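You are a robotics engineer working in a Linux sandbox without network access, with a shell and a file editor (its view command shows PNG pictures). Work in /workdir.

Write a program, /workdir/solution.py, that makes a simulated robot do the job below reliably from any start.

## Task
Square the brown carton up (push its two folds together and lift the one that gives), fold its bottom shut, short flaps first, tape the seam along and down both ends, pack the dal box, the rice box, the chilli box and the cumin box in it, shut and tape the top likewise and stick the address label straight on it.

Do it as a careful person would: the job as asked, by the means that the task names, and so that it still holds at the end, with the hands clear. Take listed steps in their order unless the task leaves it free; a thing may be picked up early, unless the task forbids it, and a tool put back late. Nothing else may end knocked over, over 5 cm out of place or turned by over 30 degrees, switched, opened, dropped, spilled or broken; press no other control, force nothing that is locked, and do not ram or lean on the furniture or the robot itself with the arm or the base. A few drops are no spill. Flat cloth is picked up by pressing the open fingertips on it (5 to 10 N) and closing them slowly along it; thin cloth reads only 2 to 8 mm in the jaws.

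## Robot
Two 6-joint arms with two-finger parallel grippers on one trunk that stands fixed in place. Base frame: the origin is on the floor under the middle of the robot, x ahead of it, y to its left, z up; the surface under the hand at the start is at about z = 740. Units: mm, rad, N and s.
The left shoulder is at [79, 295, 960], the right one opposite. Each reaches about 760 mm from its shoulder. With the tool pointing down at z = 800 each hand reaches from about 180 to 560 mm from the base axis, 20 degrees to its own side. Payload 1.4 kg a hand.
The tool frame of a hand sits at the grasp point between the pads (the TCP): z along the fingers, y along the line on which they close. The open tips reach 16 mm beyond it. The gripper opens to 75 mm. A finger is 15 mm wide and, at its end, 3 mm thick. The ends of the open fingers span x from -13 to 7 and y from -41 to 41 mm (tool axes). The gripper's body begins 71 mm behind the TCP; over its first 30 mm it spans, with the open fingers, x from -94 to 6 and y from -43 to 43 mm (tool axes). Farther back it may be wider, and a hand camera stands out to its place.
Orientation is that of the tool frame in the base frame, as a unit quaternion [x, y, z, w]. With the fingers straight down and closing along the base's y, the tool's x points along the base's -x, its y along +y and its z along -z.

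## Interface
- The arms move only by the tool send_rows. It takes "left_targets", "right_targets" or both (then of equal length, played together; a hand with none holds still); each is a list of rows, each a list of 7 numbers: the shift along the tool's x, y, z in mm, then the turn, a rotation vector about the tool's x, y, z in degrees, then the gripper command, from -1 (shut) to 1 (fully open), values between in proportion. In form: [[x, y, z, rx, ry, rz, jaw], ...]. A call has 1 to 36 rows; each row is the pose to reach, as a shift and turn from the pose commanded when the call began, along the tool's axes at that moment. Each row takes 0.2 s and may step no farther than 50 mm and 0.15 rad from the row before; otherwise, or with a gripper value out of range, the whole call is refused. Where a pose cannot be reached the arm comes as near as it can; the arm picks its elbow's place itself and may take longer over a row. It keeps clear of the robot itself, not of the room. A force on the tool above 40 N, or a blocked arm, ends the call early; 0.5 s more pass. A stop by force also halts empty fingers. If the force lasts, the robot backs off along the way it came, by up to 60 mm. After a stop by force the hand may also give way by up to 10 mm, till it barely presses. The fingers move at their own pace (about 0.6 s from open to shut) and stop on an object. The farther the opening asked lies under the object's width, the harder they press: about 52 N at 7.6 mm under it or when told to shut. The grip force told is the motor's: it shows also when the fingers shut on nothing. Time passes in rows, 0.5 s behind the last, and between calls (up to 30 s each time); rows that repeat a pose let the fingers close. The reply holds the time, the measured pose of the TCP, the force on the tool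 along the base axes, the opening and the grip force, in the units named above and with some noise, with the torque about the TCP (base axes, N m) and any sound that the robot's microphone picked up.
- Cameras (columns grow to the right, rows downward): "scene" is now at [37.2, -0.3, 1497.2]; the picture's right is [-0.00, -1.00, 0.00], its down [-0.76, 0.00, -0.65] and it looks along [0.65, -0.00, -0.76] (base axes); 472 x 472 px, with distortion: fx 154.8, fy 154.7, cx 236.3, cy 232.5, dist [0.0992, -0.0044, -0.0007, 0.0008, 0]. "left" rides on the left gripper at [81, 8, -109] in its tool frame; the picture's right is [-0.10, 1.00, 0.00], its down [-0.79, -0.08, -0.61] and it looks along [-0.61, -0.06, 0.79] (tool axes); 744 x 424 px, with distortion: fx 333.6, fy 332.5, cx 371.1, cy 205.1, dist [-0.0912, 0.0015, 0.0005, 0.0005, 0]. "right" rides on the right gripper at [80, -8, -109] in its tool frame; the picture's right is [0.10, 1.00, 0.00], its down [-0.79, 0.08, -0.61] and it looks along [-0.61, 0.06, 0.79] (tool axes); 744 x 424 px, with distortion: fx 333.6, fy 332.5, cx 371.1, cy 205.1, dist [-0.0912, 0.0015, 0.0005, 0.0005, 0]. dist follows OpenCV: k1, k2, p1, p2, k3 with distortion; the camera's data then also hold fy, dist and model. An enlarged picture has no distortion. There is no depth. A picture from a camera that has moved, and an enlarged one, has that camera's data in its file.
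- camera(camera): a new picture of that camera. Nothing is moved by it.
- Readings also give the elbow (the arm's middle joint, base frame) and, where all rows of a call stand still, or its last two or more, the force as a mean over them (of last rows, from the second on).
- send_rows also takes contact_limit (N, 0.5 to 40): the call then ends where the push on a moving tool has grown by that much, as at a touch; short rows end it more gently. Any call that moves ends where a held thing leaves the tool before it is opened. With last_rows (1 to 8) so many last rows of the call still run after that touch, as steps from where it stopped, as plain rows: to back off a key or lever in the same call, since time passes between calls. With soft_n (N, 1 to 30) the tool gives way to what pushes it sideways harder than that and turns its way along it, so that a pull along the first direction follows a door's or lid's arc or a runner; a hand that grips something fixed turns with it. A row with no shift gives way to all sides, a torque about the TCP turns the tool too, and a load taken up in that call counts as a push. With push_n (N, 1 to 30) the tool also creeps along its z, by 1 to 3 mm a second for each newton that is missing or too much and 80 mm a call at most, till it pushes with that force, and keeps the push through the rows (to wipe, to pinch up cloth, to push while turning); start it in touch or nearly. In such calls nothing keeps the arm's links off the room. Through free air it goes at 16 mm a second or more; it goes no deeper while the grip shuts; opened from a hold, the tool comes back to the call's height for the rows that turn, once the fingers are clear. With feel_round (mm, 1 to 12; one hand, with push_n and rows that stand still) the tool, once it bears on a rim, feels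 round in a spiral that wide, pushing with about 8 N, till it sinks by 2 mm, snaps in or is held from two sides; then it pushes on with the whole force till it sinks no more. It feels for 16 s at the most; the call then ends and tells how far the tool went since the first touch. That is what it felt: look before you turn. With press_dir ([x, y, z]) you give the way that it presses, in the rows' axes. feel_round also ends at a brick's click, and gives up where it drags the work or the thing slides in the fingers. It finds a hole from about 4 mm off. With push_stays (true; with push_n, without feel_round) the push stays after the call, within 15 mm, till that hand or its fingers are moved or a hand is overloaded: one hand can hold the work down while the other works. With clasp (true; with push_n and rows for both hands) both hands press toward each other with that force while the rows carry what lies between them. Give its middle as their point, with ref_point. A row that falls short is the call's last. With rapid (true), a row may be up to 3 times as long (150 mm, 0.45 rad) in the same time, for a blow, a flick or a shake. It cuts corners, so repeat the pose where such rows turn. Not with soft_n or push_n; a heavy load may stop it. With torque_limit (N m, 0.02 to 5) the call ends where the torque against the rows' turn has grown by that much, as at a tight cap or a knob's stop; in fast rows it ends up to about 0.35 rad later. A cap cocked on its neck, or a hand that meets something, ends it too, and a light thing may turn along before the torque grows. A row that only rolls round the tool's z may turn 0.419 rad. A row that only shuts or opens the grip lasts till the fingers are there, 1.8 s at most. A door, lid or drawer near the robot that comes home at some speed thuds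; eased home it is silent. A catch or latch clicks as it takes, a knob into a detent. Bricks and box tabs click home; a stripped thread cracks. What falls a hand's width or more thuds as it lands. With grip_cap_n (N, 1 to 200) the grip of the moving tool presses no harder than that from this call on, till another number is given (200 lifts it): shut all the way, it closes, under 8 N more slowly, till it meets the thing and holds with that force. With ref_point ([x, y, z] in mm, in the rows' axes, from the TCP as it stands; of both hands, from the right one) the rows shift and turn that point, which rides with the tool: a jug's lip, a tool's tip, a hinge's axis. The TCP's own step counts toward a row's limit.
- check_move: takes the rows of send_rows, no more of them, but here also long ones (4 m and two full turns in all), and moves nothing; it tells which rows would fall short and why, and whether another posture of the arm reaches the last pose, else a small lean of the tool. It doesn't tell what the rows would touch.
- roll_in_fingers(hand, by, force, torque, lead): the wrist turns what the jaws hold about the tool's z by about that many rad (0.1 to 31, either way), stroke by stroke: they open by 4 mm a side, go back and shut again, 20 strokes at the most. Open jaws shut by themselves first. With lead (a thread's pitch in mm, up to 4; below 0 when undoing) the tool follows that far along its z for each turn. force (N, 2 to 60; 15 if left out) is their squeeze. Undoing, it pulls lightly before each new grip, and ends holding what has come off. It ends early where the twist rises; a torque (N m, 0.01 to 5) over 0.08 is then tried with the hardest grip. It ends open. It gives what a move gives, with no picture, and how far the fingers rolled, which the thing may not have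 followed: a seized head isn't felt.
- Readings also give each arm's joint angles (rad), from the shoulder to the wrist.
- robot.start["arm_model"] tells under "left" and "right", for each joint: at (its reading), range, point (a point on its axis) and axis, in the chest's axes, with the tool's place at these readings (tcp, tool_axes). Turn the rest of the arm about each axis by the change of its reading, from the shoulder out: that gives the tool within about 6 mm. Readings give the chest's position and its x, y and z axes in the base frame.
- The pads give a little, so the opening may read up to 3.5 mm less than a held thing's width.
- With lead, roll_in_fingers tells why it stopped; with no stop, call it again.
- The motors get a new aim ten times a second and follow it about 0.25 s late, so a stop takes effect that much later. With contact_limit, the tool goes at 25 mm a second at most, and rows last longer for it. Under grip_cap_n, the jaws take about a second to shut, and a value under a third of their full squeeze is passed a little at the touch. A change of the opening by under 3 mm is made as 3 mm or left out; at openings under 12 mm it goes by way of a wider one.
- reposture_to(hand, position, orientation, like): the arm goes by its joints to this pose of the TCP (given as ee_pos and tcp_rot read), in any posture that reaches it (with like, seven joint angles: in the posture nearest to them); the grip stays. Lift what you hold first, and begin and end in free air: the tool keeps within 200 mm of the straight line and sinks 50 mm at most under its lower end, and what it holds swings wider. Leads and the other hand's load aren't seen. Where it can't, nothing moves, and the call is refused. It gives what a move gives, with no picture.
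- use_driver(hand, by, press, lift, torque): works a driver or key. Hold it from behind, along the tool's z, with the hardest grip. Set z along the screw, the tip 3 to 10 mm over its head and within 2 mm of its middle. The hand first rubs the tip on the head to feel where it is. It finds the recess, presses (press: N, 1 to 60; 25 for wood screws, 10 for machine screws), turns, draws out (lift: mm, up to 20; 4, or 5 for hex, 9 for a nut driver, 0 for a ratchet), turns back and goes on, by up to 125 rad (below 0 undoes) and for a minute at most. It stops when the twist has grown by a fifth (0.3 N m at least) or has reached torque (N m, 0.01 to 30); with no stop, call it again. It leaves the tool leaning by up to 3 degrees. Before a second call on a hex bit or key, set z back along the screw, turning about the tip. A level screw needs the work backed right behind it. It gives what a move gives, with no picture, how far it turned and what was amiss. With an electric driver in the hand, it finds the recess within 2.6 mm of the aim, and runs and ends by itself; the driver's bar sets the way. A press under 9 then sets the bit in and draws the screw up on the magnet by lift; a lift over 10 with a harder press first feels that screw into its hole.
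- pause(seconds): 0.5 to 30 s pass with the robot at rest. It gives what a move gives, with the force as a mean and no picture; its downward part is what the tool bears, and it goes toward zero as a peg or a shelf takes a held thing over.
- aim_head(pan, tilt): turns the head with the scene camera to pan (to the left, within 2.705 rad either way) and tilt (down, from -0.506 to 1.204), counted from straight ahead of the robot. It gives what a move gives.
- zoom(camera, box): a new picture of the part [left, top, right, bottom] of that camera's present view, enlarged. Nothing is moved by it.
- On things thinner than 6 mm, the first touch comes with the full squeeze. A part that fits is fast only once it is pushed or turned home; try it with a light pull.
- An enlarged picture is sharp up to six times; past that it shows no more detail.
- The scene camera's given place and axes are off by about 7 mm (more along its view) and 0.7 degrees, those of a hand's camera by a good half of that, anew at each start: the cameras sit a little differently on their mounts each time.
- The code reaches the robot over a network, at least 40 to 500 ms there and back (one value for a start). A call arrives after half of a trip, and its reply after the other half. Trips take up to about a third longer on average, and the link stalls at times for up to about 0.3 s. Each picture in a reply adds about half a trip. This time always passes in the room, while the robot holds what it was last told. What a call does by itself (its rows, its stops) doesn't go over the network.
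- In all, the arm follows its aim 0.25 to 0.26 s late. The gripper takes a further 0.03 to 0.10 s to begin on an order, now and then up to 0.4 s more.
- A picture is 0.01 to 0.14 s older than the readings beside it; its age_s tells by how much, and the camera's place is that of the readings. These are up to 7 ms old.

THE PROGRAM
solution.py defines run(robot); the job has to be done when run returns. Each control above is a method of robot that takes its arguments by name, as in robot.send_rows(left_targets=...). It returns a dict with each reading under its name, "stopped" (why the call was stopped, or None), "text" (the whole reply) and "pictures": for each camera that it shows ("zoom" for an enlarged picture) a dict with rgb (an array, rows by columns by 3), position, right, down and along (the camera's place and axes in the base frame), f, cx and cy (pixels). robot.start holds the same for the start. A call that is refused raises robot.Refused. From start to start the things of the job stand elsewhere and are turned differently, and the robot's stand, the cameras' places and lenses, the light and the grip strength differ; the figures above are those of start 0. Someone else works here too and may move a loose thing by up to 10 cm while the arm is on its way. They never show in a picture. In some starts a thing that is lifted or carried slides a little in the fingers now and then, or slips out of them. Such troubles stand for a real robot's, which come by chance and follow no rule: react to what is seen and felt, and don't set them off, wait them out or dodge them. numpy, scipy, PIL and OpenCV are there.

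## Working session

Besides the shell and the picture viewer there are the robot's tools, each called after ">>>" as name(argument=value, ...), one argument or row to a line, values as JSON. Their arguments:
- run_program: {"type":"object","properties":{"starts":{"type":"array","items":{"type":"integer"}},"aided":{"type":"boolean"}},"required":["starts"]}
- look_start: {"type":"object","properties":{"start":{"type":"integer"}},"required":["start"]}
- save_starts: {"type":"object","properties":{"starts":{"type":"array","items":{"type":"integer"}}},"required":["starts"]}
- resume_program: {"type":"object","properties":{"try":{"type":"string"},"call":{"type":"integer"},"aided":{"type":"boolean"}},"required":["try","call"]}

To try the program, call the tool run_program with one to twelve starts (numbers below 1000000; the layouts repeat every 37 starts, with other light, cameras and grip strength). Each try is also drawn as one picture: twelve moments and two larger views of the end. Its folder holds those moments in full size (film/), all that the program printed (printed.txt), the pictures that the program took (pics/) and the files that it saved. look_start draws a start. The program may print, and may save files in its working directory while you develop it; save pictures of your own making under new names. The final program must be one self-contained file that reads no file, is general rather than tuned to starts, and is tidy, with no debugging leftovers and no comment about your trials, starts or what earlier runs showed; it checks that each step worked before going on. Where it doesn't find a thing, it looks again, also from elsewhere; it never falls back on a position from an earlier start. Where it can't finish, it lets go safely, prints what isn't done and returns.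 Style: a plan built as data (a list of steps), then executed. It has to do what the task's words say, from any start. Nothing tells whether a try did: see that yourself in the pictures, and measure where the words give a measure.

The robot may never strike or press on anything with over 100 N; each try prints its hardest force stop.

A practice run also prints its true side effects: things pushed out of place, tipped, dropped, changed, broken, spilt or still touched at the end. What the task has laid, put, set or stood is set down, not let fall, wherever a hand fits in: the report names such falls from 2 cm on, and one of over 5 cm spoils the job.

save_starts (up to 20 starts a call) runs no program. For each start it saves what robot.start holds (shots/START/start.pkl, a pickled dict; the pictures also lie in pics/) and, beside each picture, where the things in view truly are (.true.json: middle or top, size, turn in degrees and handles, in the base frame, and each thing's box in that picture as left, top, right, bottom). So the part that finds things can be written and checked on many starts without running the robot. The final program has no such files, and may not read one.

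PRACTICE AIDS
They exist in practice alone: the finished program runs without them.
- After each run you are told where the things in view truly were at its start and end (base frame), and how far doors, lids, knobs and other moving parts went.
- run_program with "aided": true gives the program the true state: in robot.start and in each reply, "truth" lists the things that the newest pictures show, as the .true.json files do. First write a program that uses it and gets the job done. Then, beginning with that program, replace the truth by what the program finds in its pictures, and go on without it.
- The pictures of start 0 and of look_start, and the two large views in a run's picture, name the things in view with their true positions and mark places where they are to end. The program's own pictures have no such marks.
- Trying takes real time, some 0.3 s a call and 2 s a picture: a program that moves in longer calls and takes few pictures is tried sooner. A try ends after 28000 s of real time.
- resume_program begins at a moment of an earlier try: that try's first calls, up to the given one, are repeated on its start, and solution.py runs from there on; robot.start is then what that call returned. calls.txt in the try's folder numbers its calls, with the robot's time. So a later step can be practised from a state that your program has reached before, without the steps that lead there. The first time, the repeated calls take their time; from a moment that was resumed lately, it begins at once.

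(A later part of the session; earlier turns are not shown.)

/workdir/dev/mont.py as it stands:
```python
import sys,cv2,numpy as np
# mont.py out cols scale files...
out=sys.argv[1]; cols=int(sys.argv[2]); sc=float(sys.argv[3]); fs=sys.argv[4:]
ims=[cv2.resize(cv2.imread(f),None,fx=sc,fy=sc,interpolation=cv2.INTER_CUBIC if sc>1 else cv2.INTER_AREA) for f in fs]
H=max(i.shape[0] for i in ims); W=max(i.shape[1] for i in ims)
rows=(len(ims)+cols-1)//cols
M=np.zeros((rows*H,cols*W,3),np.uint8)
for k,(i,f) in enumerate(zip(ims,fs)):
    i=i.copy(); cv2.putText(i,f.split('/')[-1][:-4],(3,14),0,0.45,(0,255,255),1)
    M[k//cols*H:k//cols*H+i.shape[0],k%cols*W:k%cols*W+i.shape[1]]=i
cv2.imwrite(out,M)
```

View /workdir/v/a.png

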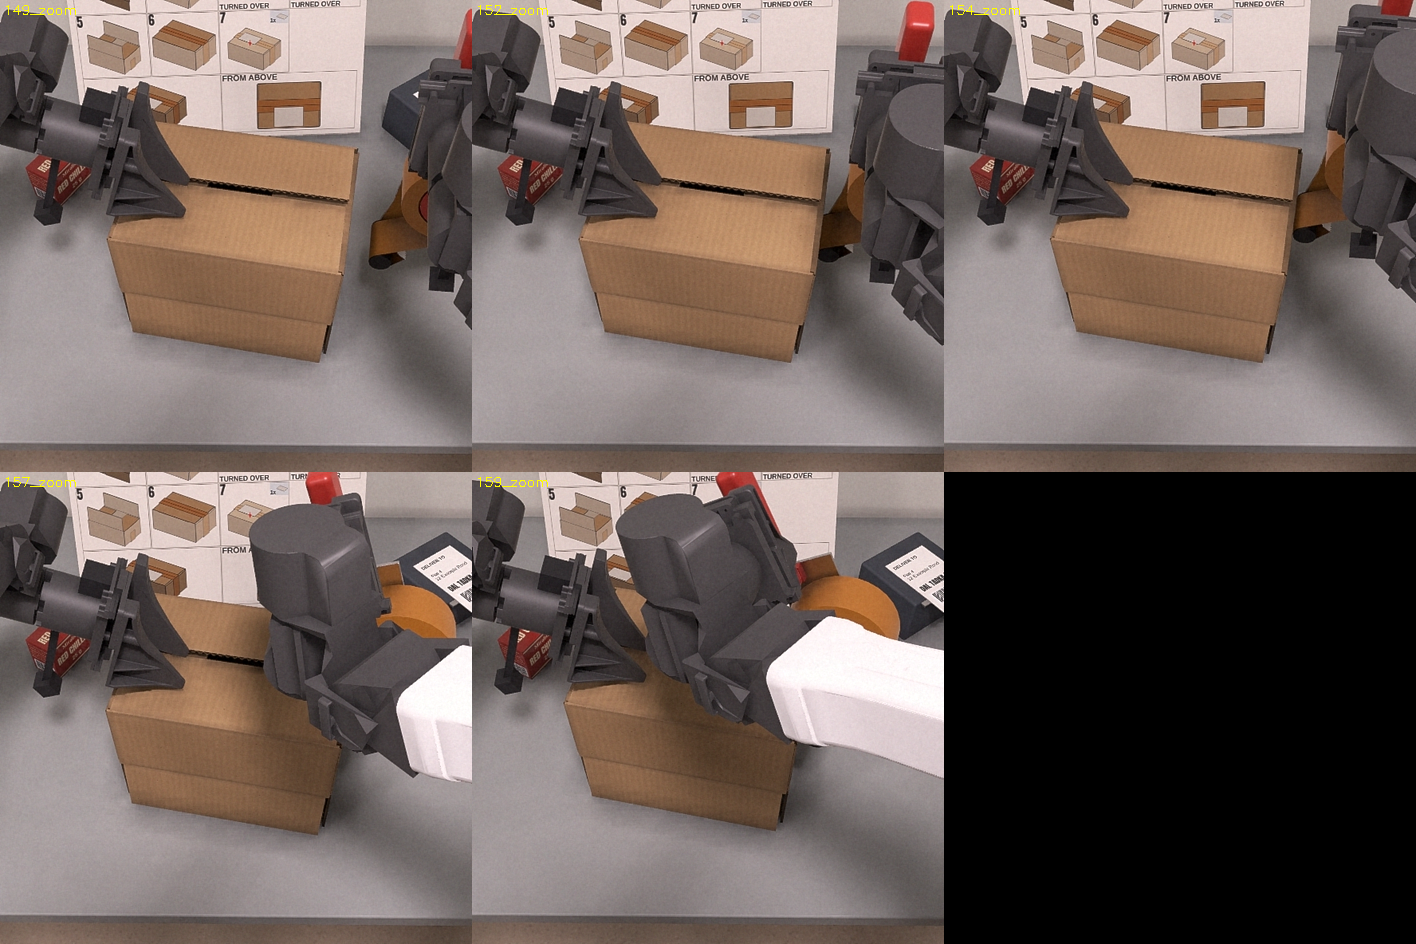

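```bash
cd /workdir; ls dev runs | head -120
```

```text
dev:
arms.py
dry.py
e1.py
e10.py
e11.py
e12.py
e13.py
e14.py
e15.py
e2.py
e3.py
e4.py
e5.py
e6.py
e7.py
e8.py
e9.py
fitk.py
kin.py
last.sh
lib0.py
mk.sh
mont.py
s1.py
s2.py
s3.py
show.sh
sv.py
t1.py
t2.py
vw.py

runs:
002_start1
004_start0
005_start0
006_start19
007_start19
008_start19
009_start19
010_start11
011_start11
012_start12
013_start12
014_start12
015_start12
016_start7
017_start7
018_start7
019_start7
020_start12
021_start12
022_start12
023_start12
024_start12
025_start12
026_start16
027_start16
028_start16
029_start16
030_start16
031_start16
032_start16
033_start16
034_start16
035_start16
036_start16
037_start16
038_start16
039_start16
040_start16
```

```bash
cd /workdir; cat dev/kin.py dev/arms.py; cat dev/e15.py; cat dev/mk.sh dev/show.sh
```

```text
import numpy as np
from scipy.spatial.transform import Rotation as Rot
def Rq(q): return Rot.from_quat(q).as_matrix()
def rot(axis,a):
    axis=np.array(axis,float); return Rot.from_rotvec(axis/np.linalg.norm(axis)*a).as_matrix()
def unit(v):
    v=np.array(v,float); return v/np.linalg.norm(v)
def frame(z,y=None,x=None):
    z=unit(z)
    if y is None: y=np.cross(z,x)
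    y=np.array(y,float); y=unit(y-z*(y@z))
    return np.column_stack([np.cross(y,z),y,z])
DOWN=frame([0,0,-1],[0,1,0])
SIDE={'left':1,'right':-1}
LO=np.array([-2.58309,-1.53589,0.03491,-1.53589,0.03491,-2.05949]); HI=np.array([3.01942,2.05949,3.05433,1.53589,3.10669,2.05949])
L1,L2,A2,L3,L4,OFF=264.0,252.25,0.2402,73.9,166.5,44.0
def fk(h,q,pts=False):
    s=SIDE[h]; B=np.array([60,300*s,960.])
    R1=rot([0,0,1],-s*q[0]); d=lambda a:R1@np.array([np.sin(a),0,np.cos(a)])
    S=B+R1@[20,0,0]; E=S+L1*d(q[1]); F=E+L2*d(q[1]+q[2]-A2); a=q[1]+q[2]+q[3]; W=F+L3*d(a)
    R=R1@rot([0,1,0],a)@rot([1,0,0],-s*(q[4]-np.pi/2)*S5)@rot([0,0,1],-s*q[5])
    p=W+R@[OFF,0,L4]
    return (p,R,S,E,F,W) if pts else (p,R)
S5=1
def ik(h,p,R):
    s=SIDE[h]; B=np.array([60,300*s,960.])
    W=np.array(p)-R@[OFF,0,L4]-B
    hd=np.arctan2(W[1],W[0]); R1=rot([0,0,1],hd); M=R1.T@R; z=M[:,2]
    a=np.arctan2(z[0],z[2])
    if a<-0.8: a+=2*np.pi
    b=-np.arcsin(np.clip(z[1],-1,1))
    N=(rot([0,1,0],a)@rot([1,0,0],b)).T@M
    c=np.arctan2(N[1,0],N[0,0])
    r=np.hypot(W[0],W[1])-20-L3*np.sin(a); zz=W[2]-L3*np.cos(a); D=np.hypot(r,zz)
    ce=(D*D-L1*L1-L2*L2)/(2*L1*L2); e=np.arccos(np.clip(ce,-1,1))
    q2=np.arctan2(r,zz)-np.arctan2(L2*np.sin(e),L1+L2*np.cos(e)); q3=e+A2
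    q=np.array([-s*hd,q2,q3,a-q2-q3,np.pi/2-s*b*S5,-s*c])
    m=min(np.min(q-LO),np.min(HI-q),(L1+L2-D)/100)
    return q,m
def q6(j): return np.array([j[0],j[1],j[3],j[4],j[5],j[6]])
import cv2, json, pickle, time
def look_pose(eye,target,up=(0,0,1),h='right'):
    """tool pose that puts the hand camera at eye, looking at target (picture upside down)"""
    s=SIDE[h]
    Ct=np.array([[-0.10*s,1,0],[-0.79,-0.08*s,-0.61],[-0.61,-0.06*s,0.79]]).T
    u,_,vt=np.linalg.svd(Ct); Ct=u@vt
    a=unit(np.array(target,float)-eye); d=unit(np.array(up,float)-a*(np.array(up,float)@a))
    R=np.column_stack([np.cross(d,a),d,a])@Ct.T
    return np.array(eye,float)-R@[80.5,8*s,-109],R
class Arms:
    def __init__(s,robot):
        s.r=robot; s.last=robot.start; s.cmd={}
        for h in SIDE: s.sync(h)
        s.jaw={h:(1.0 if robot.start[h+'_grip_force']<2 and robot.start[h+'_finger_gap']>70 else -1.0) for h in SIDE}
        s.mem={}
        if robot.start['time']>0: s.restore()
    def key(s): return tuple(np.round(np.r_[s.last['left_ee_pos'],s.last['right_ee_pos']]))
    def save(s):
        with open('state.pkl','ab') as f: pickle.dump((s.last['time'],s.key(),s.cmd,s.jaw,s.mem),f)
    def restore(s):
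        import glob; best=None
        for fn in sorted(glob.glob('/workdir/runs/*/state.pkl'))[::-1]:
            with open(fn,'rb') as f:
                while True:
                    try: e=pickle.load(f)
                    except EOFError: break
                    if -0.01<s.last['time']-e[0]<4 and np.abs(np.array(e[1])-s.key()).max()<3 and (best is None or e[0]>best[0]): best=e
        print('restored',best and best[0],s.last['time'])
        if best: s.cmd,s.jaw,s.mem=best[2:]
    def pose(s,h): return np.array(s.last[h+'_ee_pos']),Rq(s.last[h+'_tcp_rot'])
    def sync(s,h): s.cmd[h]=s.pose(h)
    def F(s,h): return np.array(s.last[h+'_contact_force'])
    def path(s,wps,step=40,rstep=0.13,hold=0,**kw):
        rows={h:[] for h in SIDE if any(h in w for w in wps)}
        cur={h:s.cmd[h] for h in rows}; jaw=dict(s.jaw)
        for w in wps:
            n=1
            for h in rows:
                if h in w:
                    p,R=w[h][:2]; p0,R0=cur[h]
                    n=max(n,int(np.ceil(np.linalg.norm(np.array(p)-p0)/step-1e-6)),int(np.ceil(Rot.from_matrix(R0.T@R).magnitude()/rstep-1e-6)))
            for h in rows:
                p0,R0=cur[h]; p,R,*j=w.get(h,cur[h]); p=np.array(p,float)
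                if j: jaw[h]=j[0]
                rv=Rot.from_matrix(R0.T@R).as_rotvec()
                for i in range(1,n+1): rows[h].append((p0+(p-p0)*i/n,R0@Rot.from_rotvec(rv*i/n).as_matrix(),jaw[h]))
                cur[h]=(p,R)
        for h in rows:
            rows[h]+=[rows[h][-1]]*hold
            ms=[ik(h,r[0],r[1]) for r in rows[h]]; k=int(np.argmin([m[1] for m in ms]))
            if ms[k][1]<0: print('  !! unreachable',h,k,len(ms),rows[h][k][0].round(0),ms[k][0].round(2),round(ms[k][1],2))
        N=len(next(iter(rows.values())))
        for k in range(0,N,36):
            a={}
            for h in rows:
                p0,R0=s.cmd[h]
                a[h+'_targets']=[[float(v) for v in (*(R0.T@(p-p0)),*Rot.from_matrix(R0.T@R).as_rotvec(degrees=True),j)] for p,R,j in rows[h][k:k+36]]
                e=rows[h][k:k+36][-1]; s.cmd[h]=e[:2]; s.jaw[h]=e[2]
            s.last=s.r.send_rows(**a,**kw)
            with open('log.jsonl','a') as f: f.write(json.dumps({h:dict(qc=list(ik(h,*s.cmd[h])[0]),q=list(q6(s.last[h+'_joint angles'])),F=s.last[h+'_contact_force'],M=s.last[h+'_wrist_torque'],stop=s.last['stopped']) for h in SIDE})+'\n')
            extra=[l for l in s.last['text'].split('\n') if not l.startswith(('time','left_','right_','chest','head pan','left joints','right joints'))]
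            if extra or s.last['stopped']: print('  ##',s.last['stopped'],extra)
            if s.last['stopped'] or any('out of reach' in l for l in extra):
                for h in rows: s.sync(h)
                break
        s.save()
        return s.last
    def go(s,tg,**kw): return s.path([tg],**kw)
    def repo(s,h,p,R):
        q,m=ik(h,p,R)
        if m<0: print('  !! repo unreachable',h,np.round(p),q.round(2),m)
        s.last=s.r.reposture_to(hand=h,position=[float(v) for v in p],orientation=[float(v) for v in Rot.from_matrix(R).as_quat()],like=[float(v) for v in np.insert(q,2,0)])
        s.cmd[h]=(np.array(p,float),R); s.save()
    def rep(s,tag=''):
        o=[]
        for h in SIDE:
            p,R=s.pose(h); pc,Rc=s.cmd[h]
            o.append('%s p%s e%s r%s F%s g%.1f/%.0f'%(h[0],p.round(0),(p-pc).round(1),Rot.from_matrix(R@Rc.T).as_rotvec(degrees=True).round(1),s.F(h).round(1),s.last[h+'_finger_gap'],s.last[h+'_grip_force']))
        print('%s t=%.0f'%(tag,s.last['time']),' | '.join(o))
    def pic(s,cam): return s.r.camera(camera=cam)['pictures'][cam]
    def zoom(s,cam,box): return s.r.zoom(camera=cam,box=[int(b) for b in box])['pictures']['zoom']
def camR(c): return np.array([c['right'],c['down'],c['along']]).T
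def proj(c,P):
    X=(np.atleast_2d(P)-c['position'])@camR(c); x,y=X[:,0]/X[:,2],X[:,1]/X[:,2]; r2=x*x+y*y; k=c.get('dist',np.zeros(5))
    g=1+k[0]*r2+k[1]*r2*r2
    return np.column_stack([c['f']*(x*g+2*k[2]*x*y+k[3]*(r2+2*x*x))+c['cx'],c.get('fy',c['f'])*(y*g+k[2]*(r2+2*y*y)+2*k[3]*x*y)+c['cy']])
def zoom_at(A,c,P,half,cam='scene'):
    u=proj(c,P)[0]; H,W=c['rgb'].shape[:2]; w=half*c['f']/np.linalg.norm(np.array(P)-c['position']); hh=w*H/W
    return A.zoom(cam,[max(0,u[0]-w),max(0,u[1]-hh),min(W,u[0]+w),min(H,u[1]+hh)])
np.set_printoptions(suppress=True,linewidth=200)
def T(A,name,key=None):
    for t in A.last.get('truth',[]):
        if t['name']==name: return t if key is None else t.get(key)
def carton_state(A,tag='',box=None,cam=True):
    if box is not None: r=A.r.zoom(camera='scene',box=box)
    else: r=A.r.camera(camera='scene')
    o=[]
    for t in r.get('truth',[]):
        n=t['name']
        if n.startswith('brown'):
            n=''.join(w[0] for w in n.split()[2:]) or 'C'
            o.append('%s:%s'%(n,t['now']) if 'now' in t else '%s:%s/%s/%s'%(n,t.get('centre',t.get('top')),t.get('yaw'),t.get('tilt')))
    print('   ',tag,' '.join(o)); A.truth=r.get('truth',[])
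    return r
def tipped(tip,R,ext=16): return np.array(tip,float)-R@[-3,0,ext],R

def jac(h,q):
    p,R=fk(h,q); J=np.zeros((6,6))
    for i in range(6):
        d=np.zeros(6); d[i]=1e-5; p2,R2=fk(h,q+d); J[:3,i]=(p2-p)/1e-5/1000; J[3:,i]=Rot.from_matrix(R2@R.T).as_rotvec()/1e-5
    return J
KP=np.array([80,80,80,10,10,10.])
def forced(h,p,R,F,at=None):
    """command that leaves the tool at (p,R) while it pushes with F"""
    q,_=ik(h,p,R); F=np.array(F,float); M=np.zeros(3) if at is None else np.cross((np.array(at)-p)/1000,F)
    return fk(h,q+jac(h,q).T@np.r_[F,M]/KP)
def tstate(A):
    o=[]
    for t in A.last.get('truth',[]):
        n=t['name']
        if n.startswith('brown') and not n.endswith('inside'):
            n=''.join(w[0] for w in n.split()[2:]) or 'C'
            o.append('%s:%s'%(n,t['now']) if 'now' in t else '%s:%s/%s/%s'%(n,t.get('centre'),t.get('yaw'),t.get('tilt')))
    return ' '.join(sorted(o))
import builtins
def print(*a,**k):
    with open('dbg.txt','a') as f: builtins.print(*a,file=f)
def hand_pts(gap=0,h='right'):
    P=[]
    for z,x0,t in ((16,-6,3),(0,-22,5),(-20,-42,13),(-40,-65,25),(-50,-94,28),(-65,-94,28)):
        for x in np.linspace(x0,7,4):
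            for s in (1,-1): P+=[[x,s*(gap/2+t),z],[x,s*gap/2,z]]
    P+=[[x,y,z] for x in np.linspace(-94,6,5) for y in (-43,-20,20,43) for z in (-70,-88)]
    P+=[[-44+30*np.cos(a),30*np.sin(a),z] for a in np.arange(0,6.28,0.785) for z in (-110,-140,-170,-195)]
    P+=[[x,8*SIDE[h]+y,z] for x in (65,95) for y in(-12,12) for z in (-105,-132)]+[[30,0,-120]]
    return np.array(P,float)
def box_dist(P,c,size,yaw):
    Q=np.abs((P-c)@rot([0,0,1],yaw))-np.array(size)/2
    return (np.linalg.norm(np.maximum(Q,0),axis=1)+np.minimum(Q.max(1),0)).min()
def truth_of(s):
    th={}
    for cc in ['scene','right','left']:
        for t in json.load(open('/workdir/shots/%d/pics/000_%s.true.json'%(s,cc)))['things']: th[t['name']]=t
    return th
Z=np.array([0,0,1.])
def gun_truth(A):
    t=T(A,'red tape gun'); return None if t is None else (t['centre'],t['yaw'],t['tilt'])
def gun_axes(yaw):
    u=np.array([np.cos(yaw),np.sin(yaw),0]); return u,np.cross(u,Z)
def gunpose(d,alpha,roller,ug=-55):
    a=np.radians(alpha)
    u=-np.sin(a)*d-np.cos(a)*Z; v=np.cos(a)*d-np.sin(a)*Z; w=np.cross(v,u)
    return np.array(roller,float)+(ug-141)*u+(17-50)*v-6*w,frame(-w,x=u)
def box_at(c,P,half):
    u=proj(c,P)[0]; w=half*c['f']/np.linalg.norm(np.array(P)-c['position'])
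    return [int(v) for v in (max(0,u[0]-w),max(0,u[1]-w),min(472,u[0]+w),min(472,u[1]+w))]
def loaded(h,p,R,loads):
    q,_=ik(h,p,R); w=np.zeros(6)
    for F,at in loads: w+=np.r_[F,np.cross((np.array(at)-p)/1000,F)]
    return fk(h,q+jac(h,q).T@w/KP)
def gun_cmd(d,al,P,F=(0,0,0)):
    p,R=gunpose(d,al,P); return loaded('right',p,R,[(np.array([0,0,3.8]),p+R@[60,0,-6]),(np.array(F,float),P)])
def cstate(A):
    o={}
    for t in A.last.get('truth',[]):
        n=t['name']
        if n.startswith('brown'):
            n=''.join(w[0] for w in n.split()[2:]) or 'C'
            o[n]=t['now'] if 'now' in t else (t.get('centre',t.get('top')),t.get('yaw'),t.get('tilt'))
    return ' '.join('%s:%s'%(k,str(o[k]).replace('.0','').replace(' ','')) for k in ('C','i','lw','rw','bw','lbf','rbf','fbf','bbf','ltf','rtf','ftf','btf') if k in o)
def st(A,tag): A.rep(tag); print('     ',cstate(A))
def push(h,tip,R,F=(0,0,0),jaw=None):
    p,R=tipped(tip,R); c=loaded(h,p,R,[(np.array(F,float),np.array(tip,float))])
    return c if jaw is None else (*c,jaw)
D=np.radians
def hv(psi): return np.array([np.cos(psi),np.sin(psi),0.])
def cframe(A):
    t=T(A,'brown carton'); return np.array(t['centre'],float),D(t['yaw']+180)
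def spit(C,psi,roll,F,out=0,tilt=4,jaw=0.9,w=0.5,dl=(0,0,0)):
    """three-point clasp about the long axis through C"""
    e=hv(psi); f=hv(psi-np.pi/2); z=unit(e-Z*np.tan(D(tilt)))
    R=rot(z,D(roll))@frame(z,x=f)
    Rl=frame(unit(-e+0.35*f-0.55*Z),x=-f)
    return {'right':push('right',C-e*(122+out),R,e*F+Z*w,jaw),'left':push('left',C+e*(122+out)+dl,Rl,-e*F+Z*w,-1)}
def yawed(a,pitch=0): return rot(Z,a)@rot([0,1,0],-pitch)@DOWN
def movebox(A,name,to,yaw_to,h='left'):
    t=T(A,name); c=np.array(t['centre'],float); a=(D(t['yaw'])+np.pi/2)%np.pi-np.pi/2; b=a+(D(yaw_to)-a+np.pi/2)%np.pi-np.pi/2
    z=740+t['size'][2]-15; P=lambda p,dz=0:np.array([p[0],p[1],z+dz])
    A.path([{h:(P(c,100),yawed(a),1)},{h:(P(c),yawed(a))}],hold=1); A.go({h:(P(c),yawed(a),-1)},hold=3,grip_cap_n=15)
    A.path([{h:(P(c,85),yawed(a))},{h:(P(to,85),yawed(b))},{h:(P(to,2),yawed(b))}],hold=1); A.path([{h:(P(to,2),yawed(b),1)}]*3+[{h:(P(to,120),yawed(b))}],grip_cap_n=200)
def cframe(A,lying=True):
    t=T(A,'brown carton inside'); psi=D(t['yaw']+180)
    return np.array(t['top'],float)+lying*44.5*hv(psi-np.pi/2),psi
def tip(A,h):
    p,R=A.pose(h); return p+R@[-3,0,16]
def walls(A):
    o=[]
    for h,n in (('left','brown carton left wall'),('right','brown carton right wall')):
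        t=T(A,n)
        if t: o.append('%s tip-wall %s'%(h[0],(tip(A,h)-t['centre']).round(0)))
    t=T(A,'brown carton'); print('      ',*o,t and (t['yaw'],t['tilt']),T(A,'brown carton left wall','now'))
def spit(C,psi,roll,F,out=0,tilt=4,jaw=0.9,w=0.5,ljaw=-1,ll=(0.2,0.25)):
    e=hv(psi); f=hv(psi-np.pi/2); z=unit(e-Z*np.tan(D(tilt))); zl=unit(-e+ll[0]*f-ll[1]*Z)
    R=rot(z,D(roll))@frame(z,x=f); Rl=rot(zl,-D(roll+70))@frame(zl,x=f)
    return {'right':push('right',C-e*(122+out),R,e*F+Z*w,jaw),'left':push('left',C+e*(122+out),Rl,-e*F+Z*w,ljaw)}
def spit(C,psi,roll,F,out=0,lean=((0.07,0.1),(0.07,0.1)),jaw=(-1,0.9),w=0.5):
    e=hv(psi); f=hv(psi-np.pi/2); o={}
    for (h,s),l,j in zip(SIDE.items(),lean,jaw):
        z=unit(-s*e+l[0]*f-l[1]*Z); R=rot(z,-s*D(roll))@frame(z,x=f)
        o[h]=push(h,C+s*e*(122+out),R,-s*e*F+Z*w,j)
    return o
def shortf(C,psi,zh,ang,r=60,lift=0,F=0,fw=0.3,jaw=-1,hs=SIDE):
    e=hv(psi); f=hv(psi-np.pi/2); o={}; a=D(ang); pit=D(np.interp(ang,[0,60,90,150],[12,15,25,65]))
    for h in hs:
        s=SIDE[h]; u=-s*e*np.sin(a)+Z*np.cos(a); n=s*e*np.cos(a)+Z*np.sin(a)
        z=unit(-s*e*np.cos(pit)-Z*np.sin(pit)+fw*f)
        o[h]=push(h,C*[1,1,0]+s*e*118+Z*zh+u*r+n*(6+lift),frame(z,y=s*f),-n*F,jaw)
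    return o
def longf(C,psi,zh,ang,r=65,lift=0,F=0,s0=0,jaw=-1,hs=SIDE,lean=0.12):
    e=hv(psi); f=hv(psi-np.pi/2); o={}; a=D(ang)
    for h in hs:
        s=SIDE[h]; u=s*f*np.sin(a)+Z*np.cos(a); n=-s*f*np.cos(a)+Z*np.sin(a)
        z=unit(-s*e-lean*n+0.15*f*np.sin(a)-0.05*Z)
        o[h]=push(h,C*[1,1,0]-s*f*83+s*e*s0+Z*zh+u*r+n*(14+lift),frame(z,x=-n),-n*F,jaw)
    return o
def holdf(C,psi,zh,s,F,gap=50,pit=20,dx=0,fw=0.15):
    e=hv(psi); f=hv(psi-np.pi/2); z=unit(-e*np.cos(D(pit))-Z*np.sin(D(pit))+fw*f); R=frame(z,y=f-z*(f@z)); R=frame(z,y=np.cross(z,-Z))
    P=C*[1,1,0]+e*s+f*dx+Z*zh; p=P-R@[7,0,16]
    return {'left':(*loaded('left',p,R,[(-Z*F,P)]),gap/37.5-1)}
def swing(A,tg,**kw):
    q0={h:ik(h,*A.cmd[h])[0] for h in tg}; q1={h:ik(h,*tg[h][:2])[0] for h in tg}
    n=int(np.ceil(max(np.abs(q1[h]-q0[h]).max() for h in tg)/0.1))+1
    return A.path([{h:(*fk(h,q0[h]+(q1[h]-q0[h])*k/n),*tg[h][2:]) for h in tg} for k in range(1,n+1)],**kw)
def run(robot):
    A=Arms(robot); BOX=A.mem['BOX']; C,psi=np.array([497,0,0.]),D(80); d=hv(psi)
    g=lambda s,z,al,F=(0,0,0):{'right':gun_cmd(d,al,C+d*s+Z*z,F)}
    A.go({'right':(A.cmd['right'][0]+[0,0,40],A.cmd['right'][1])}); swing(A,g(-250,900,0)); A.go(g(-160,885,0),hold=2); A.zoom('scene',BOX); A.rep('near'); print(gun_truth(A))
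    A.go(g(-134,885,0),step=6,hold=1); A.go(g(-134,885,0,4*d),step=6,hold=2); st(A,'wall'); A.zoom('scene',BOX)
    A.go(g(-134,929,0,4*d),step=6,hold=1); st(A,'up'); A.zoom('scene',BOX)
    A.path([g(-122-12*np.cos(a),929+12*np.sin(a),0,4*d*np.cos(a)-8*Z*np.sin(a)) for a in D([30,60,90])]+[g(-90,941,10,-8*Z)],step=6,hold=1); st(A,'top'); A.zoom('scene',BOX)
    A.go(g(-20,941,10,-8*Z),step=8,hold=1); st(A,'mid'); A.zoom('scene',BOX)
    print([t for t in A.last['truth'] if not t['name'].startswith('brown') and 'box' not in t['name']])
#!/bin/bash
cat /workdir/dev/kin.py /workdir/dev/arms.py "$@" > /workdir/solution.py
#!/bin/bash
cd /workdir; d=$(ls -d runs/* | tail -1); echo $d; cat $d/dbg.txt; grep -A12 Traceback $d/printed.txt; python3 dev/mont.py v/a.png ${1:-3} ${2:-1} $(ls $d/pics/*.png | tail -${3:-3})
```

```bash
cd /workdir; cat runs/040_start16/dbg.txt; ls runs/040_start16/pics runs/040_start16/film | head -50; ls v; cat dev/e10.py dev/e11.py dev/e12.py dev/e13.py dev/e14.py; cat dev/dry.py dev/mont.py
```

```text
restored 205.0 205.0
near t=215 l p[487.  66. 934.] e[ 13.4 -37.1  78.5] r[-13.7  -9.5  -5.3] F[-3.4 -3.  14.8] g44.2/0 | r p[ 468. -189. 1079.] e[ -3.6   0.6 -33.2] r[-2.8  5.7  0.5] F[-0.1 -0.3 -4.9] g21.8/50
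([461.0, -208.0, 1016.0], -139.0, 89)
wall t=221 l p[487.  66. 934.] e[ 13.5 -36.9  78.5] r[-13.7  -9.5  -5.3] F[-2.9 -2.  14.6] g44.2/0 | r p[ 474. -161. 1082.] e[ -2.1 -20.7 -51.2] r[-9.8  9.6 -4.2] F[-0.5 -2.6 -4.5] g21.8/50
      C:([411,15,876],-100,90) i:([497,0,920],-100,None) lw:89.3 bw:90.7 lbf:90 rbf:90 fbf:90.3 bbf:84.1 ltf:0 ftf:-3.4
up t=224 l p[488.  66. 934.] e[ 13.7 -36.6  78.5] r[-13.7  -9.5  -5.3] F[-3.1 -1.4 14.1] g43.9/0 | r p[ 474. -160. 1120.] e[ -0.  -18.6 -56. ] r[-9.9  9.7 -4.2] F[-0.8 -2.5 -4.8] g21.8/50
      C:([411,16,876],-100,90) i:([497,0,920],-100,None) lw:89.3 bw:90.7 lbf:90 rbf:90 fbf:90.3 bbf:84.1 ltf:0 ftf:-3.3
top t=231 l p[488.  66. 934.] e[ 13.9 -36.5  78.3] r[-13.7  -9.5  -5.3] F[-3.8 -1.7 14.7] g43.9/0 | r p[ 483.  -96. 1081.] e[ -2.8  -6.3 -28.1] r[-3.1  4.2 -0.6] F[-0.7 -2.6 -4.5] g21.8/50
      C:([411,17,876],-100,90) i:([497,1,920],-100,None) lw:89.3 bw:90.7 lbf:90 rbf:90 fbf:90.3 bbf:84.1 ltf:0 ftf:-3.2
mid t=234 l p[494.  76. 934.] e[ 20.2 -26.7  78.5] r[-13.5 -10.   -4. ] F[-4.   0.1 14.3] g44.2/0 | r p[ 496.  -56. 1076.] e[ -3.4 -36.2 -32.9] r[-10.7   6.8  -6.1] F[-1.9 -7.4 -3. ] g21.8/50
      C:([418,33,876],-102,90) i:([504,15,920],-102,None) lw:89.3 bw:90.6 lbf:90 rbf:90 fbf:90.3 bbf:83.1 ltf:-0 ftf:-3
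[{'name': 'address label', 'centre': [752.0, -316.0, 815.0], 'size': [76.0, 114.0, 0.0], 'yaw': -53.0, 'tilt': 0, 'foot_top_z': [814.0, 816.0]}, {'name': 'red tape gun', 'centre': [476.0, -100.0, 1032.0], 'size': [307.0, 125.0, 58.0], 'yaw': -121.0, 'tilt': 83, 'foot_top_z': [866.0, 1198.0], 'handles': [[504.0, -43.0, 1103.0]]}]
runs/040_start16/film:
00_192s.png
01_192s.png
02_203s.png
03_203s.png
04_203s.png
05_215s.png
06_215s.png
07_231s.png
08_231s.png
09_231s.png
10_235s.png
11_235s.png

runs/040_start16/pics:
149_zoom.json
149_zoom.png
152_zoom.json
152_zoom.png
154_zoom.json
154_zoom.png
157_zoom.json
157_zoom.png
159_zoom.json
159_zoom.png
a.png
b.png
def run(robot):
    A=Arms(robot); robot.aim_head(pan=0,tilt=0.95)
    A.go({'left':(np.array([330,330,960.]),DOWN),'right':(np.array([330,-300,960.]),DOWN)}); c=A.pic('scene'); r=A.r.zoom(camera='scene',box=box_at(c,[450,0,800],330)); A.last=r
    t=T(A,'brown carton inside'); Rz=rot([0,0,1],np.radians(t['yaw']+90)); C=np.array(t['top'])*[1,1,0]+Rz@[44.5,0,0]; print(C,t)
    movebox(A,'rice box',(480,520),90)
    W=lambda y,z,x=0:C+Rz@[x,y,z]
    lean=lambda a,f=15:Rz@rot([0,1,0],D(-f))@rot([1,0,0],D(a))@DOWN
    A.go({'left':(*tipped(W(135,820),lean(-40)),-1),'right':(*tipped(W(-310,820),lean(35)),-1)},hold=2)
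    BOX=box_at(c,W(0,850),280); A.mem['BOX']=BOX
    A.go({'left':tipped(W(135,736),lean(-40)),'right':tipped(W(-310,736),lean(35))},step=15,hold=2); A.rep()
    z0={h:736+A.pose(h)[0][2]-A.cmd[h][0][2] for h in SIDE}; print(z0)
    def cmd(th,out=0,P=None):
        if P is None: P=np.interp(th,[9,15,25,40,60,90],[20,15,10,5,2,1])
        s=np.interp(th,[15,100],[0,10]); t=D(th); r=170
        Q=W(-120-s-r*np.cos(t)-out,z0['right']+r*np.sin(t)); L=W(121-s,z0['left']+np.interp(th,[40,80],[0,8])); u=unit(L-Q)
        return {'left':push('left',L,lean(-np.interp(th,[15,80],[40,50])),-P*u*[1,1,0]-[0,0,np.interp(th,[30,50],[3,0])]),'right':push('right',Q,lean(np.interp(th,[2,60],[35,50])),u*P)}
    A.path([cmd(2,15,0),cmd(2,0,3)],step=6,hold=1); A.go(cmd(2),step=12); st(A,'pushed')
    th0=2
    for th in (11,26,59,101):
        A.path([cmd(a) for a in range(th0+3,th+1,3)],hold=1); th0=th; st(A,'th%d'%th)
    A.zoom('scene',BOX)
    A.path([{**cmd(101),'left':tipped(W(170,770),lean(-50))},{**cmd(101),'left':tipped(W(260,900),lean(-40))}])
    def top(th,r,F,sh):
        return {'right':push('right',W(-130-sh-r*np.cos(D(th)),744+r*np.sin(D(th))),lean(np.interp(th,[101,135],[50,25])),[0,0,-F])}
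    for th in (110,125,135):
        A.path([top(a,168,np.interp(a,[101,120],[0,4]),0) for a in range(th0+3,th+1,3)],hold=1); th0=th; st(A,'th%d'%th)
    A.zoom('scene',BOX)
    A.path([top(a,190,0,0) for a in range(135,80,-5)]+[top(80,230,0,0)],hold=2); st(A,'off'); A.zoom('scene',BOX)
def run(robot):
    A=Arms(robot); BOX=A.mem['BOX']; C,psi=np.array([446,97,0.]),D(79); P=lambda z,dy=0:C*[1,1,0]+[0,dy,z]
    L=((0.7,0.4),(0.07,0.2)); r0=60
    s=spit(P(900),psi,r0,0,50,L); A.repo('right',*s['right'][:2]); A.repo('left',*s['left'][:2]); A.go(s); A.go(spit(P(830),psi,r0,0,40,L))
    A.path([spit(P(830),psi,r0,0,10,L),spit(P(830),psi,r0,2,0,L)],step=8,hold=1)
    C,psi=np.array([470,0,0.]),D(90); L=((0.4,0.3),(0.12,0.12))
    A.go(spit(P(830),psi,r0,3,0,L,w=0),step=12,hold=1); A.zoom('scene',BOX); A.rep('moved'); walls(A); print(cstate(A)); L=((0.12,0.09),(0.12,0.09))
    A.go(spit(P(830),psi,25,0,15,L,w=0),step=12,hold=1); A.zoom('scene',BOX); A.rep('free'); walls(A); print(cstate(A))
    A.go(spit(P(832),psi,25,0,5,L,w=0),step=8,hold=1)
    A.go(spit(P(832),psi,25,10,0,L),step=8,hold=1); A.rep('clasp'); walls(A)
    A.go(spit(P(920),psi,25,10,0,L),step=12,hold=1); A.rep('up'); walls(A)
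    for r in (28,35,50,70,90,115):
        A.go(spit(P(920),psi,r,10,0,L),step=12,rstep=0.08,hold=1); A.rep('r%d'%r); walls(A)
        if r in (50,115): A.zoom('scene',BOX)
def run(robot):
    A=Arms(robot); A.mem['BOX']=BOX=box_at(A.pic('scene'),[470,0,900],260); C,psi=np.array([470,0,0.]),D(90); P=lambda z,dx=0:C*[1,1,0]+[dx,0,z]
    L=((0.12,0.09),(0.06,0.06))
    def sp(z,F,out=0,w=0.5,dx=8):
        a,b=spit(P(z,dx),psi,115,F,out,L,w=w),spit(P(z,-dx),psi,115,F,out,L,w=w); return {'left':a['left'],'right':b['right']}
    A.zoom('scene',BOX); A.go(sp(900,10),step=8,hold=1); st(A,'sq')
    A.go(sp(872,10,w=0),step=6,hold=1); st(A,'down'); A.path([sp(872,0,w=0),sp(872,0,25,w=0)],step=8,hold=1); st(A,'free'); A.zoom('scene',BOX)
    A.go(shortf(C,psi,931,0,60,25))
    a0=0
    for a1 in (60,90,120,150):
        A.path([shortf(C,psi,931,a) for a in range(a0,a1+1,10)],step=15,hold=1); st(A,'f%d'%a1); A.zoom('scene',BOX)
        a0=max(0,a1-80); A.path([shortf(C,psi,931,a) for a in range(a1,a0-1,-10)],step=15,hold=2); st(A,'back')
    A.zoom('scene',BOX)
def run(robot):
    A=Arms(robot); BOX=A.mem['BOX']; C,psi=np.array([476,5,0.]),D(90); A.zoom('scene',BOX)
    A.path([shortf(C-[10,0,0],psi,929,a,F=np.interp(a,[90,130],[0,4])) for a in range(70,161,10)],step=15,hold=1); st(A,'f160')
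    A.path([shortf(C-[10,0,0],psi,929,a) for a in range(150,39,-10)],step=20,hold=2); st(A,'back')
    A.go(shortf(C,psi,929,10,60,50)); A.go({**longf(C,psi,929,0,lift=25,s0=150,lean=-0.3,hs=['right']),**longf(C,psi,929,0,lift=25,s0=150,lean=0.4,hs=['left'])}); A.go({**longf(C,psi,929,0,lift=22,s0=20,lean=-0.05,hs=['right']),**longf(C,psi,929,0,lift=25,s0=20,lean=0.2,hs=['left'])}); A.go(longf(C,psi,929,0,lift=12,s0=0),hold=1); st(A,'ready'); A.zoom('scene',BOX)
    A.go(longf(C,psi,929,0),step=8); a0=0
    for a1 in (20,45,70,90):
        A.path([longf(C,psi,929,a,F=np.interp(a,[0,15],[0,4])) for a in range(a0+5,a1+1,5)],step=15,hold=1); st(A,'l%d'%a1); A.zoom('scene',BOX); a0=a1
def run(robot):
    A=Arms(robot); BOX=A.mem['BOX']; C,psi=np.array([481,-5,0.]),D(83); A.zoom('scene',BOX)
    for F in (7,10):
        A.go(longf(C,psi,929,90,F=F,lean=0.25),step=10,hold=2); st(A,'F%d'%F)
    A.zoom('scene',BOX)
    A.go(holdf(C,psi,931,45,9,0,dx=-22),step=10,hold=1); st(A,'h0')
    A.go(holdf(C,psi,931,45,10,44,dx=0),step=4,hold=2); st(A,'h1')
    A.go({**holdf(C,psi,931,45,14,44),**longf(C,psi,929,90,lift=30,hs=['right'])},step=10,hold=2); st(A,'h2'); A.zoom('scene',BOX)
    A.go({'right':(np.array([420,-300,960.]),yawed(0,0.5),0.5)}); st(A,'away'); A.zoom('scene',BOX)
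    G=np.array([477,-354,769.]); u,v=gun_axes(D(3)); H=G-80*u+17*v; R=frame(-Z,x=-u)
    A.path([{'right':(H+[0,0,120],R,0.5)},{'right':(H+[0,0,60],R)}]); A.go({'right':(H+[0,0,-6],R)},step=15,hold=2); A.go({'right':(H+[0,0,-6],R,-1)},hold=3); A.rep('shut')
    A.go({'right':(H+[0,0,30],R)},step=15); u,v=gun_axes(D(-75)); R=frame(-Z,x=-u); H=np.array([400,-330,769.])
    A.go({'right':(H+[0,0,30],R)}); A.go({'right':(H+[0,0,-6],R)},step=10,hold=2);A.go({'right':(H+[0,0,-6],R,0.5)},hold=2);A.go({'right':(H+[0,0,90],R)})
    A.last=robot.zoom(camera='scene',box=box_at(A.pic('scene'),H,260)); print(gun_truth(A))
    A.go({'right':(H+[0,0,91],R)}); A.mem['G']=gun_truth(A); A.save()
"""dry.py run_dir call : runs solution.py against a kinematic stand-in from that moment"""
import sys,pickle,os,builtins,numpy as np,re
g={}; exec(open('/workdir/solution.py').read(),g); Rot=g['Rot']; g['print']=lambda *a,**k:builtins.print(*a) if '!!' in str(a[0]) else None
run,call=sys.argv[1],int(sys.argv[2]); t=[float(l.split()[1]) for l in open('/workdir/runs/%s/calls.txt'%run) if l.split()[0]==str(call)][0]
best=None
for r in [run]+sorted(os.listdir('/workdir/runs'))[::-1]:
    fn='/workdir/runs/%s/state.pkl'%r
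    if best or not os.path.exists(fn): continue
    f=open(fn,'rb')
    while True:
        try: e=pickle.load(f)
        except EOFError: break
        if -0.06<t-e[0]<4: best=e
class Fake:
    class Refused(Exception): pass
    def __init__(s): s.c=dict(best[2]); s.t=t; s.start=s.rd()
    def rd(s):
        o={'time':s.t,'stopped':None,'text':'','truth':[]}
        for h,(p,R) in s.c.items():
            o.update({h+'_ee_pos':list(p),h+'_tcp_rot':Rot.from_matrix(R).as_quat(),h+'_contact_force':[0,0,0],h+'_wrist_torque':[0,0,0],h+'_finger_gap':22,h+'_grip_force':0,h+'_joint angles':[0.]*7})
        o['pictures']={k:dict(position=np.array([37,0,1497.]),right=[0,-1,0],down=[-.76,0,-.65],along=[.65,0,-.76],f=155,cx=236,cy=232,rgb=np.zeros((472,472,3),np.uint8)) for k in ('scene','left','right','zoom')}
        return o
    def send_rows(s,**k):
        for h in ('left','right'):
            if h+'_targets' in k:
                r=np.array(k[h+'_targets']); p,R=s.c[h]; s.c[h]=(p+R@r[-1,:3],R@Rot.from_rotvec(r[-1,3:6],degrees=True).as_matrix()); n=len(r)
        s.t+=n*.2+.5; return s.rd()
    def reposture_to(s,hand,position,orientation,like=None): s.c[hand]=(np.array(position),Rot.from_quat(orientation).as_matrix()); return s.rd()
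    def __getattr__(s,n): return lambda **k:s.rd()
def restore(s): s.cmd,s.jaw,s.mem=dict(best[2]),dict(best[3]),dict(best[4])
g['Arms'].restore=restore; os.makedirs('/tmp/dry',exist_ok=True); os.chdir('/tmp/dry'); F=Fake(); g['run'](F); print('dry ok',round(F.t-t),'s')
import sys,cv2,numpy as np
# mont.py out cols scale files...
out=sys.argv[1]; cols=int(sys.argv[2]); sc=float(sys.argv[3]); fs=sys.argv[4:]
ims=[cv2.resize(cv2.imread(f),None,fx=sc,fy=sc,interpolation=cv2.INTER_CUBIC if sc>1 else cv2.INTER_AREA) for f in fs]
H=max(i.shape[0] for i in ims); W=max(i.shape[1] for i in ims)
rows=(len(ims)+cols-1)//cols
M=np.zeros((rows*H,cols*W,3),np.uint8)
for k,(i,f) in enumerate(zip(ims,fs)):
    i=i.copy(); cv2.putText(i,f.split('/')[-1][:-4],(3,14),0,0.45,(0,255,255),1)
    M[k//cols*H:k//cols*H+i.shape[0],k%cols*W:k%cols*W+i.shape[1]]=i
cv2.imwrite(out,M)
```

View /workdir/start0/pics/000_scene.png

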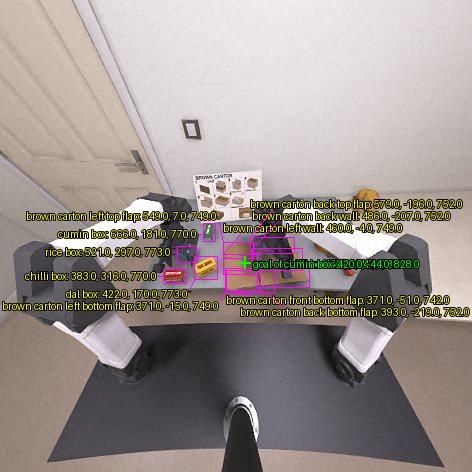

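```bash
cd /workdir; ls runs/002_start1/pics runs/004_start0/pics runs/005_start0/pics runs/006_start19/pics runs/016_start7/pics runs/017_start7/pics | grep -v json | tr '\n' ' '; python3 dev/mont.py v/a.png 3 1 runs/040_start16/pics/15[2479]_zoom.png runs/040_start16/pics/149_zoom.png
```

```text
runs/002_start1/pics: 000_left.png 000_right.png 000_scene.png  runs/004_start0/pics: 000_left.png 000_right.png 000_scene.png 003_scene.png 004_zoom.png 005_zoom.png 006_zoom.png 007_zoom.png 008_zoom.png  runs/005_start0/pics: 000_left.png 000_right.png 000_scene.png 003_right.png 004_zoom.png 006_right.png 007_zoom.png 010_right.png 011_zoom.png 013_right.png 014_zoom.png 016_right.png 017_zoom.png 020_right.png 021_zoom.png 023_left.png 024_zoom.png  runs/006_start19/pics: 000_left.png 000_right.png 000_scene.png 014_zoom.png 020_zoom.png  runs/016_start7/pics: 000_left.png 000_right.png 000_scene.png 003_scene.png 006_zoom.png 011_zoom.png 017_zoom.png 020_right.png 025_zoom.png  runs/017_start7/pics: 026_zoom.png 029_scene.png 035_zoom.png 036_left.png 045_zoom.png 046_left.png 053_zoom.png 054_left.png 
```

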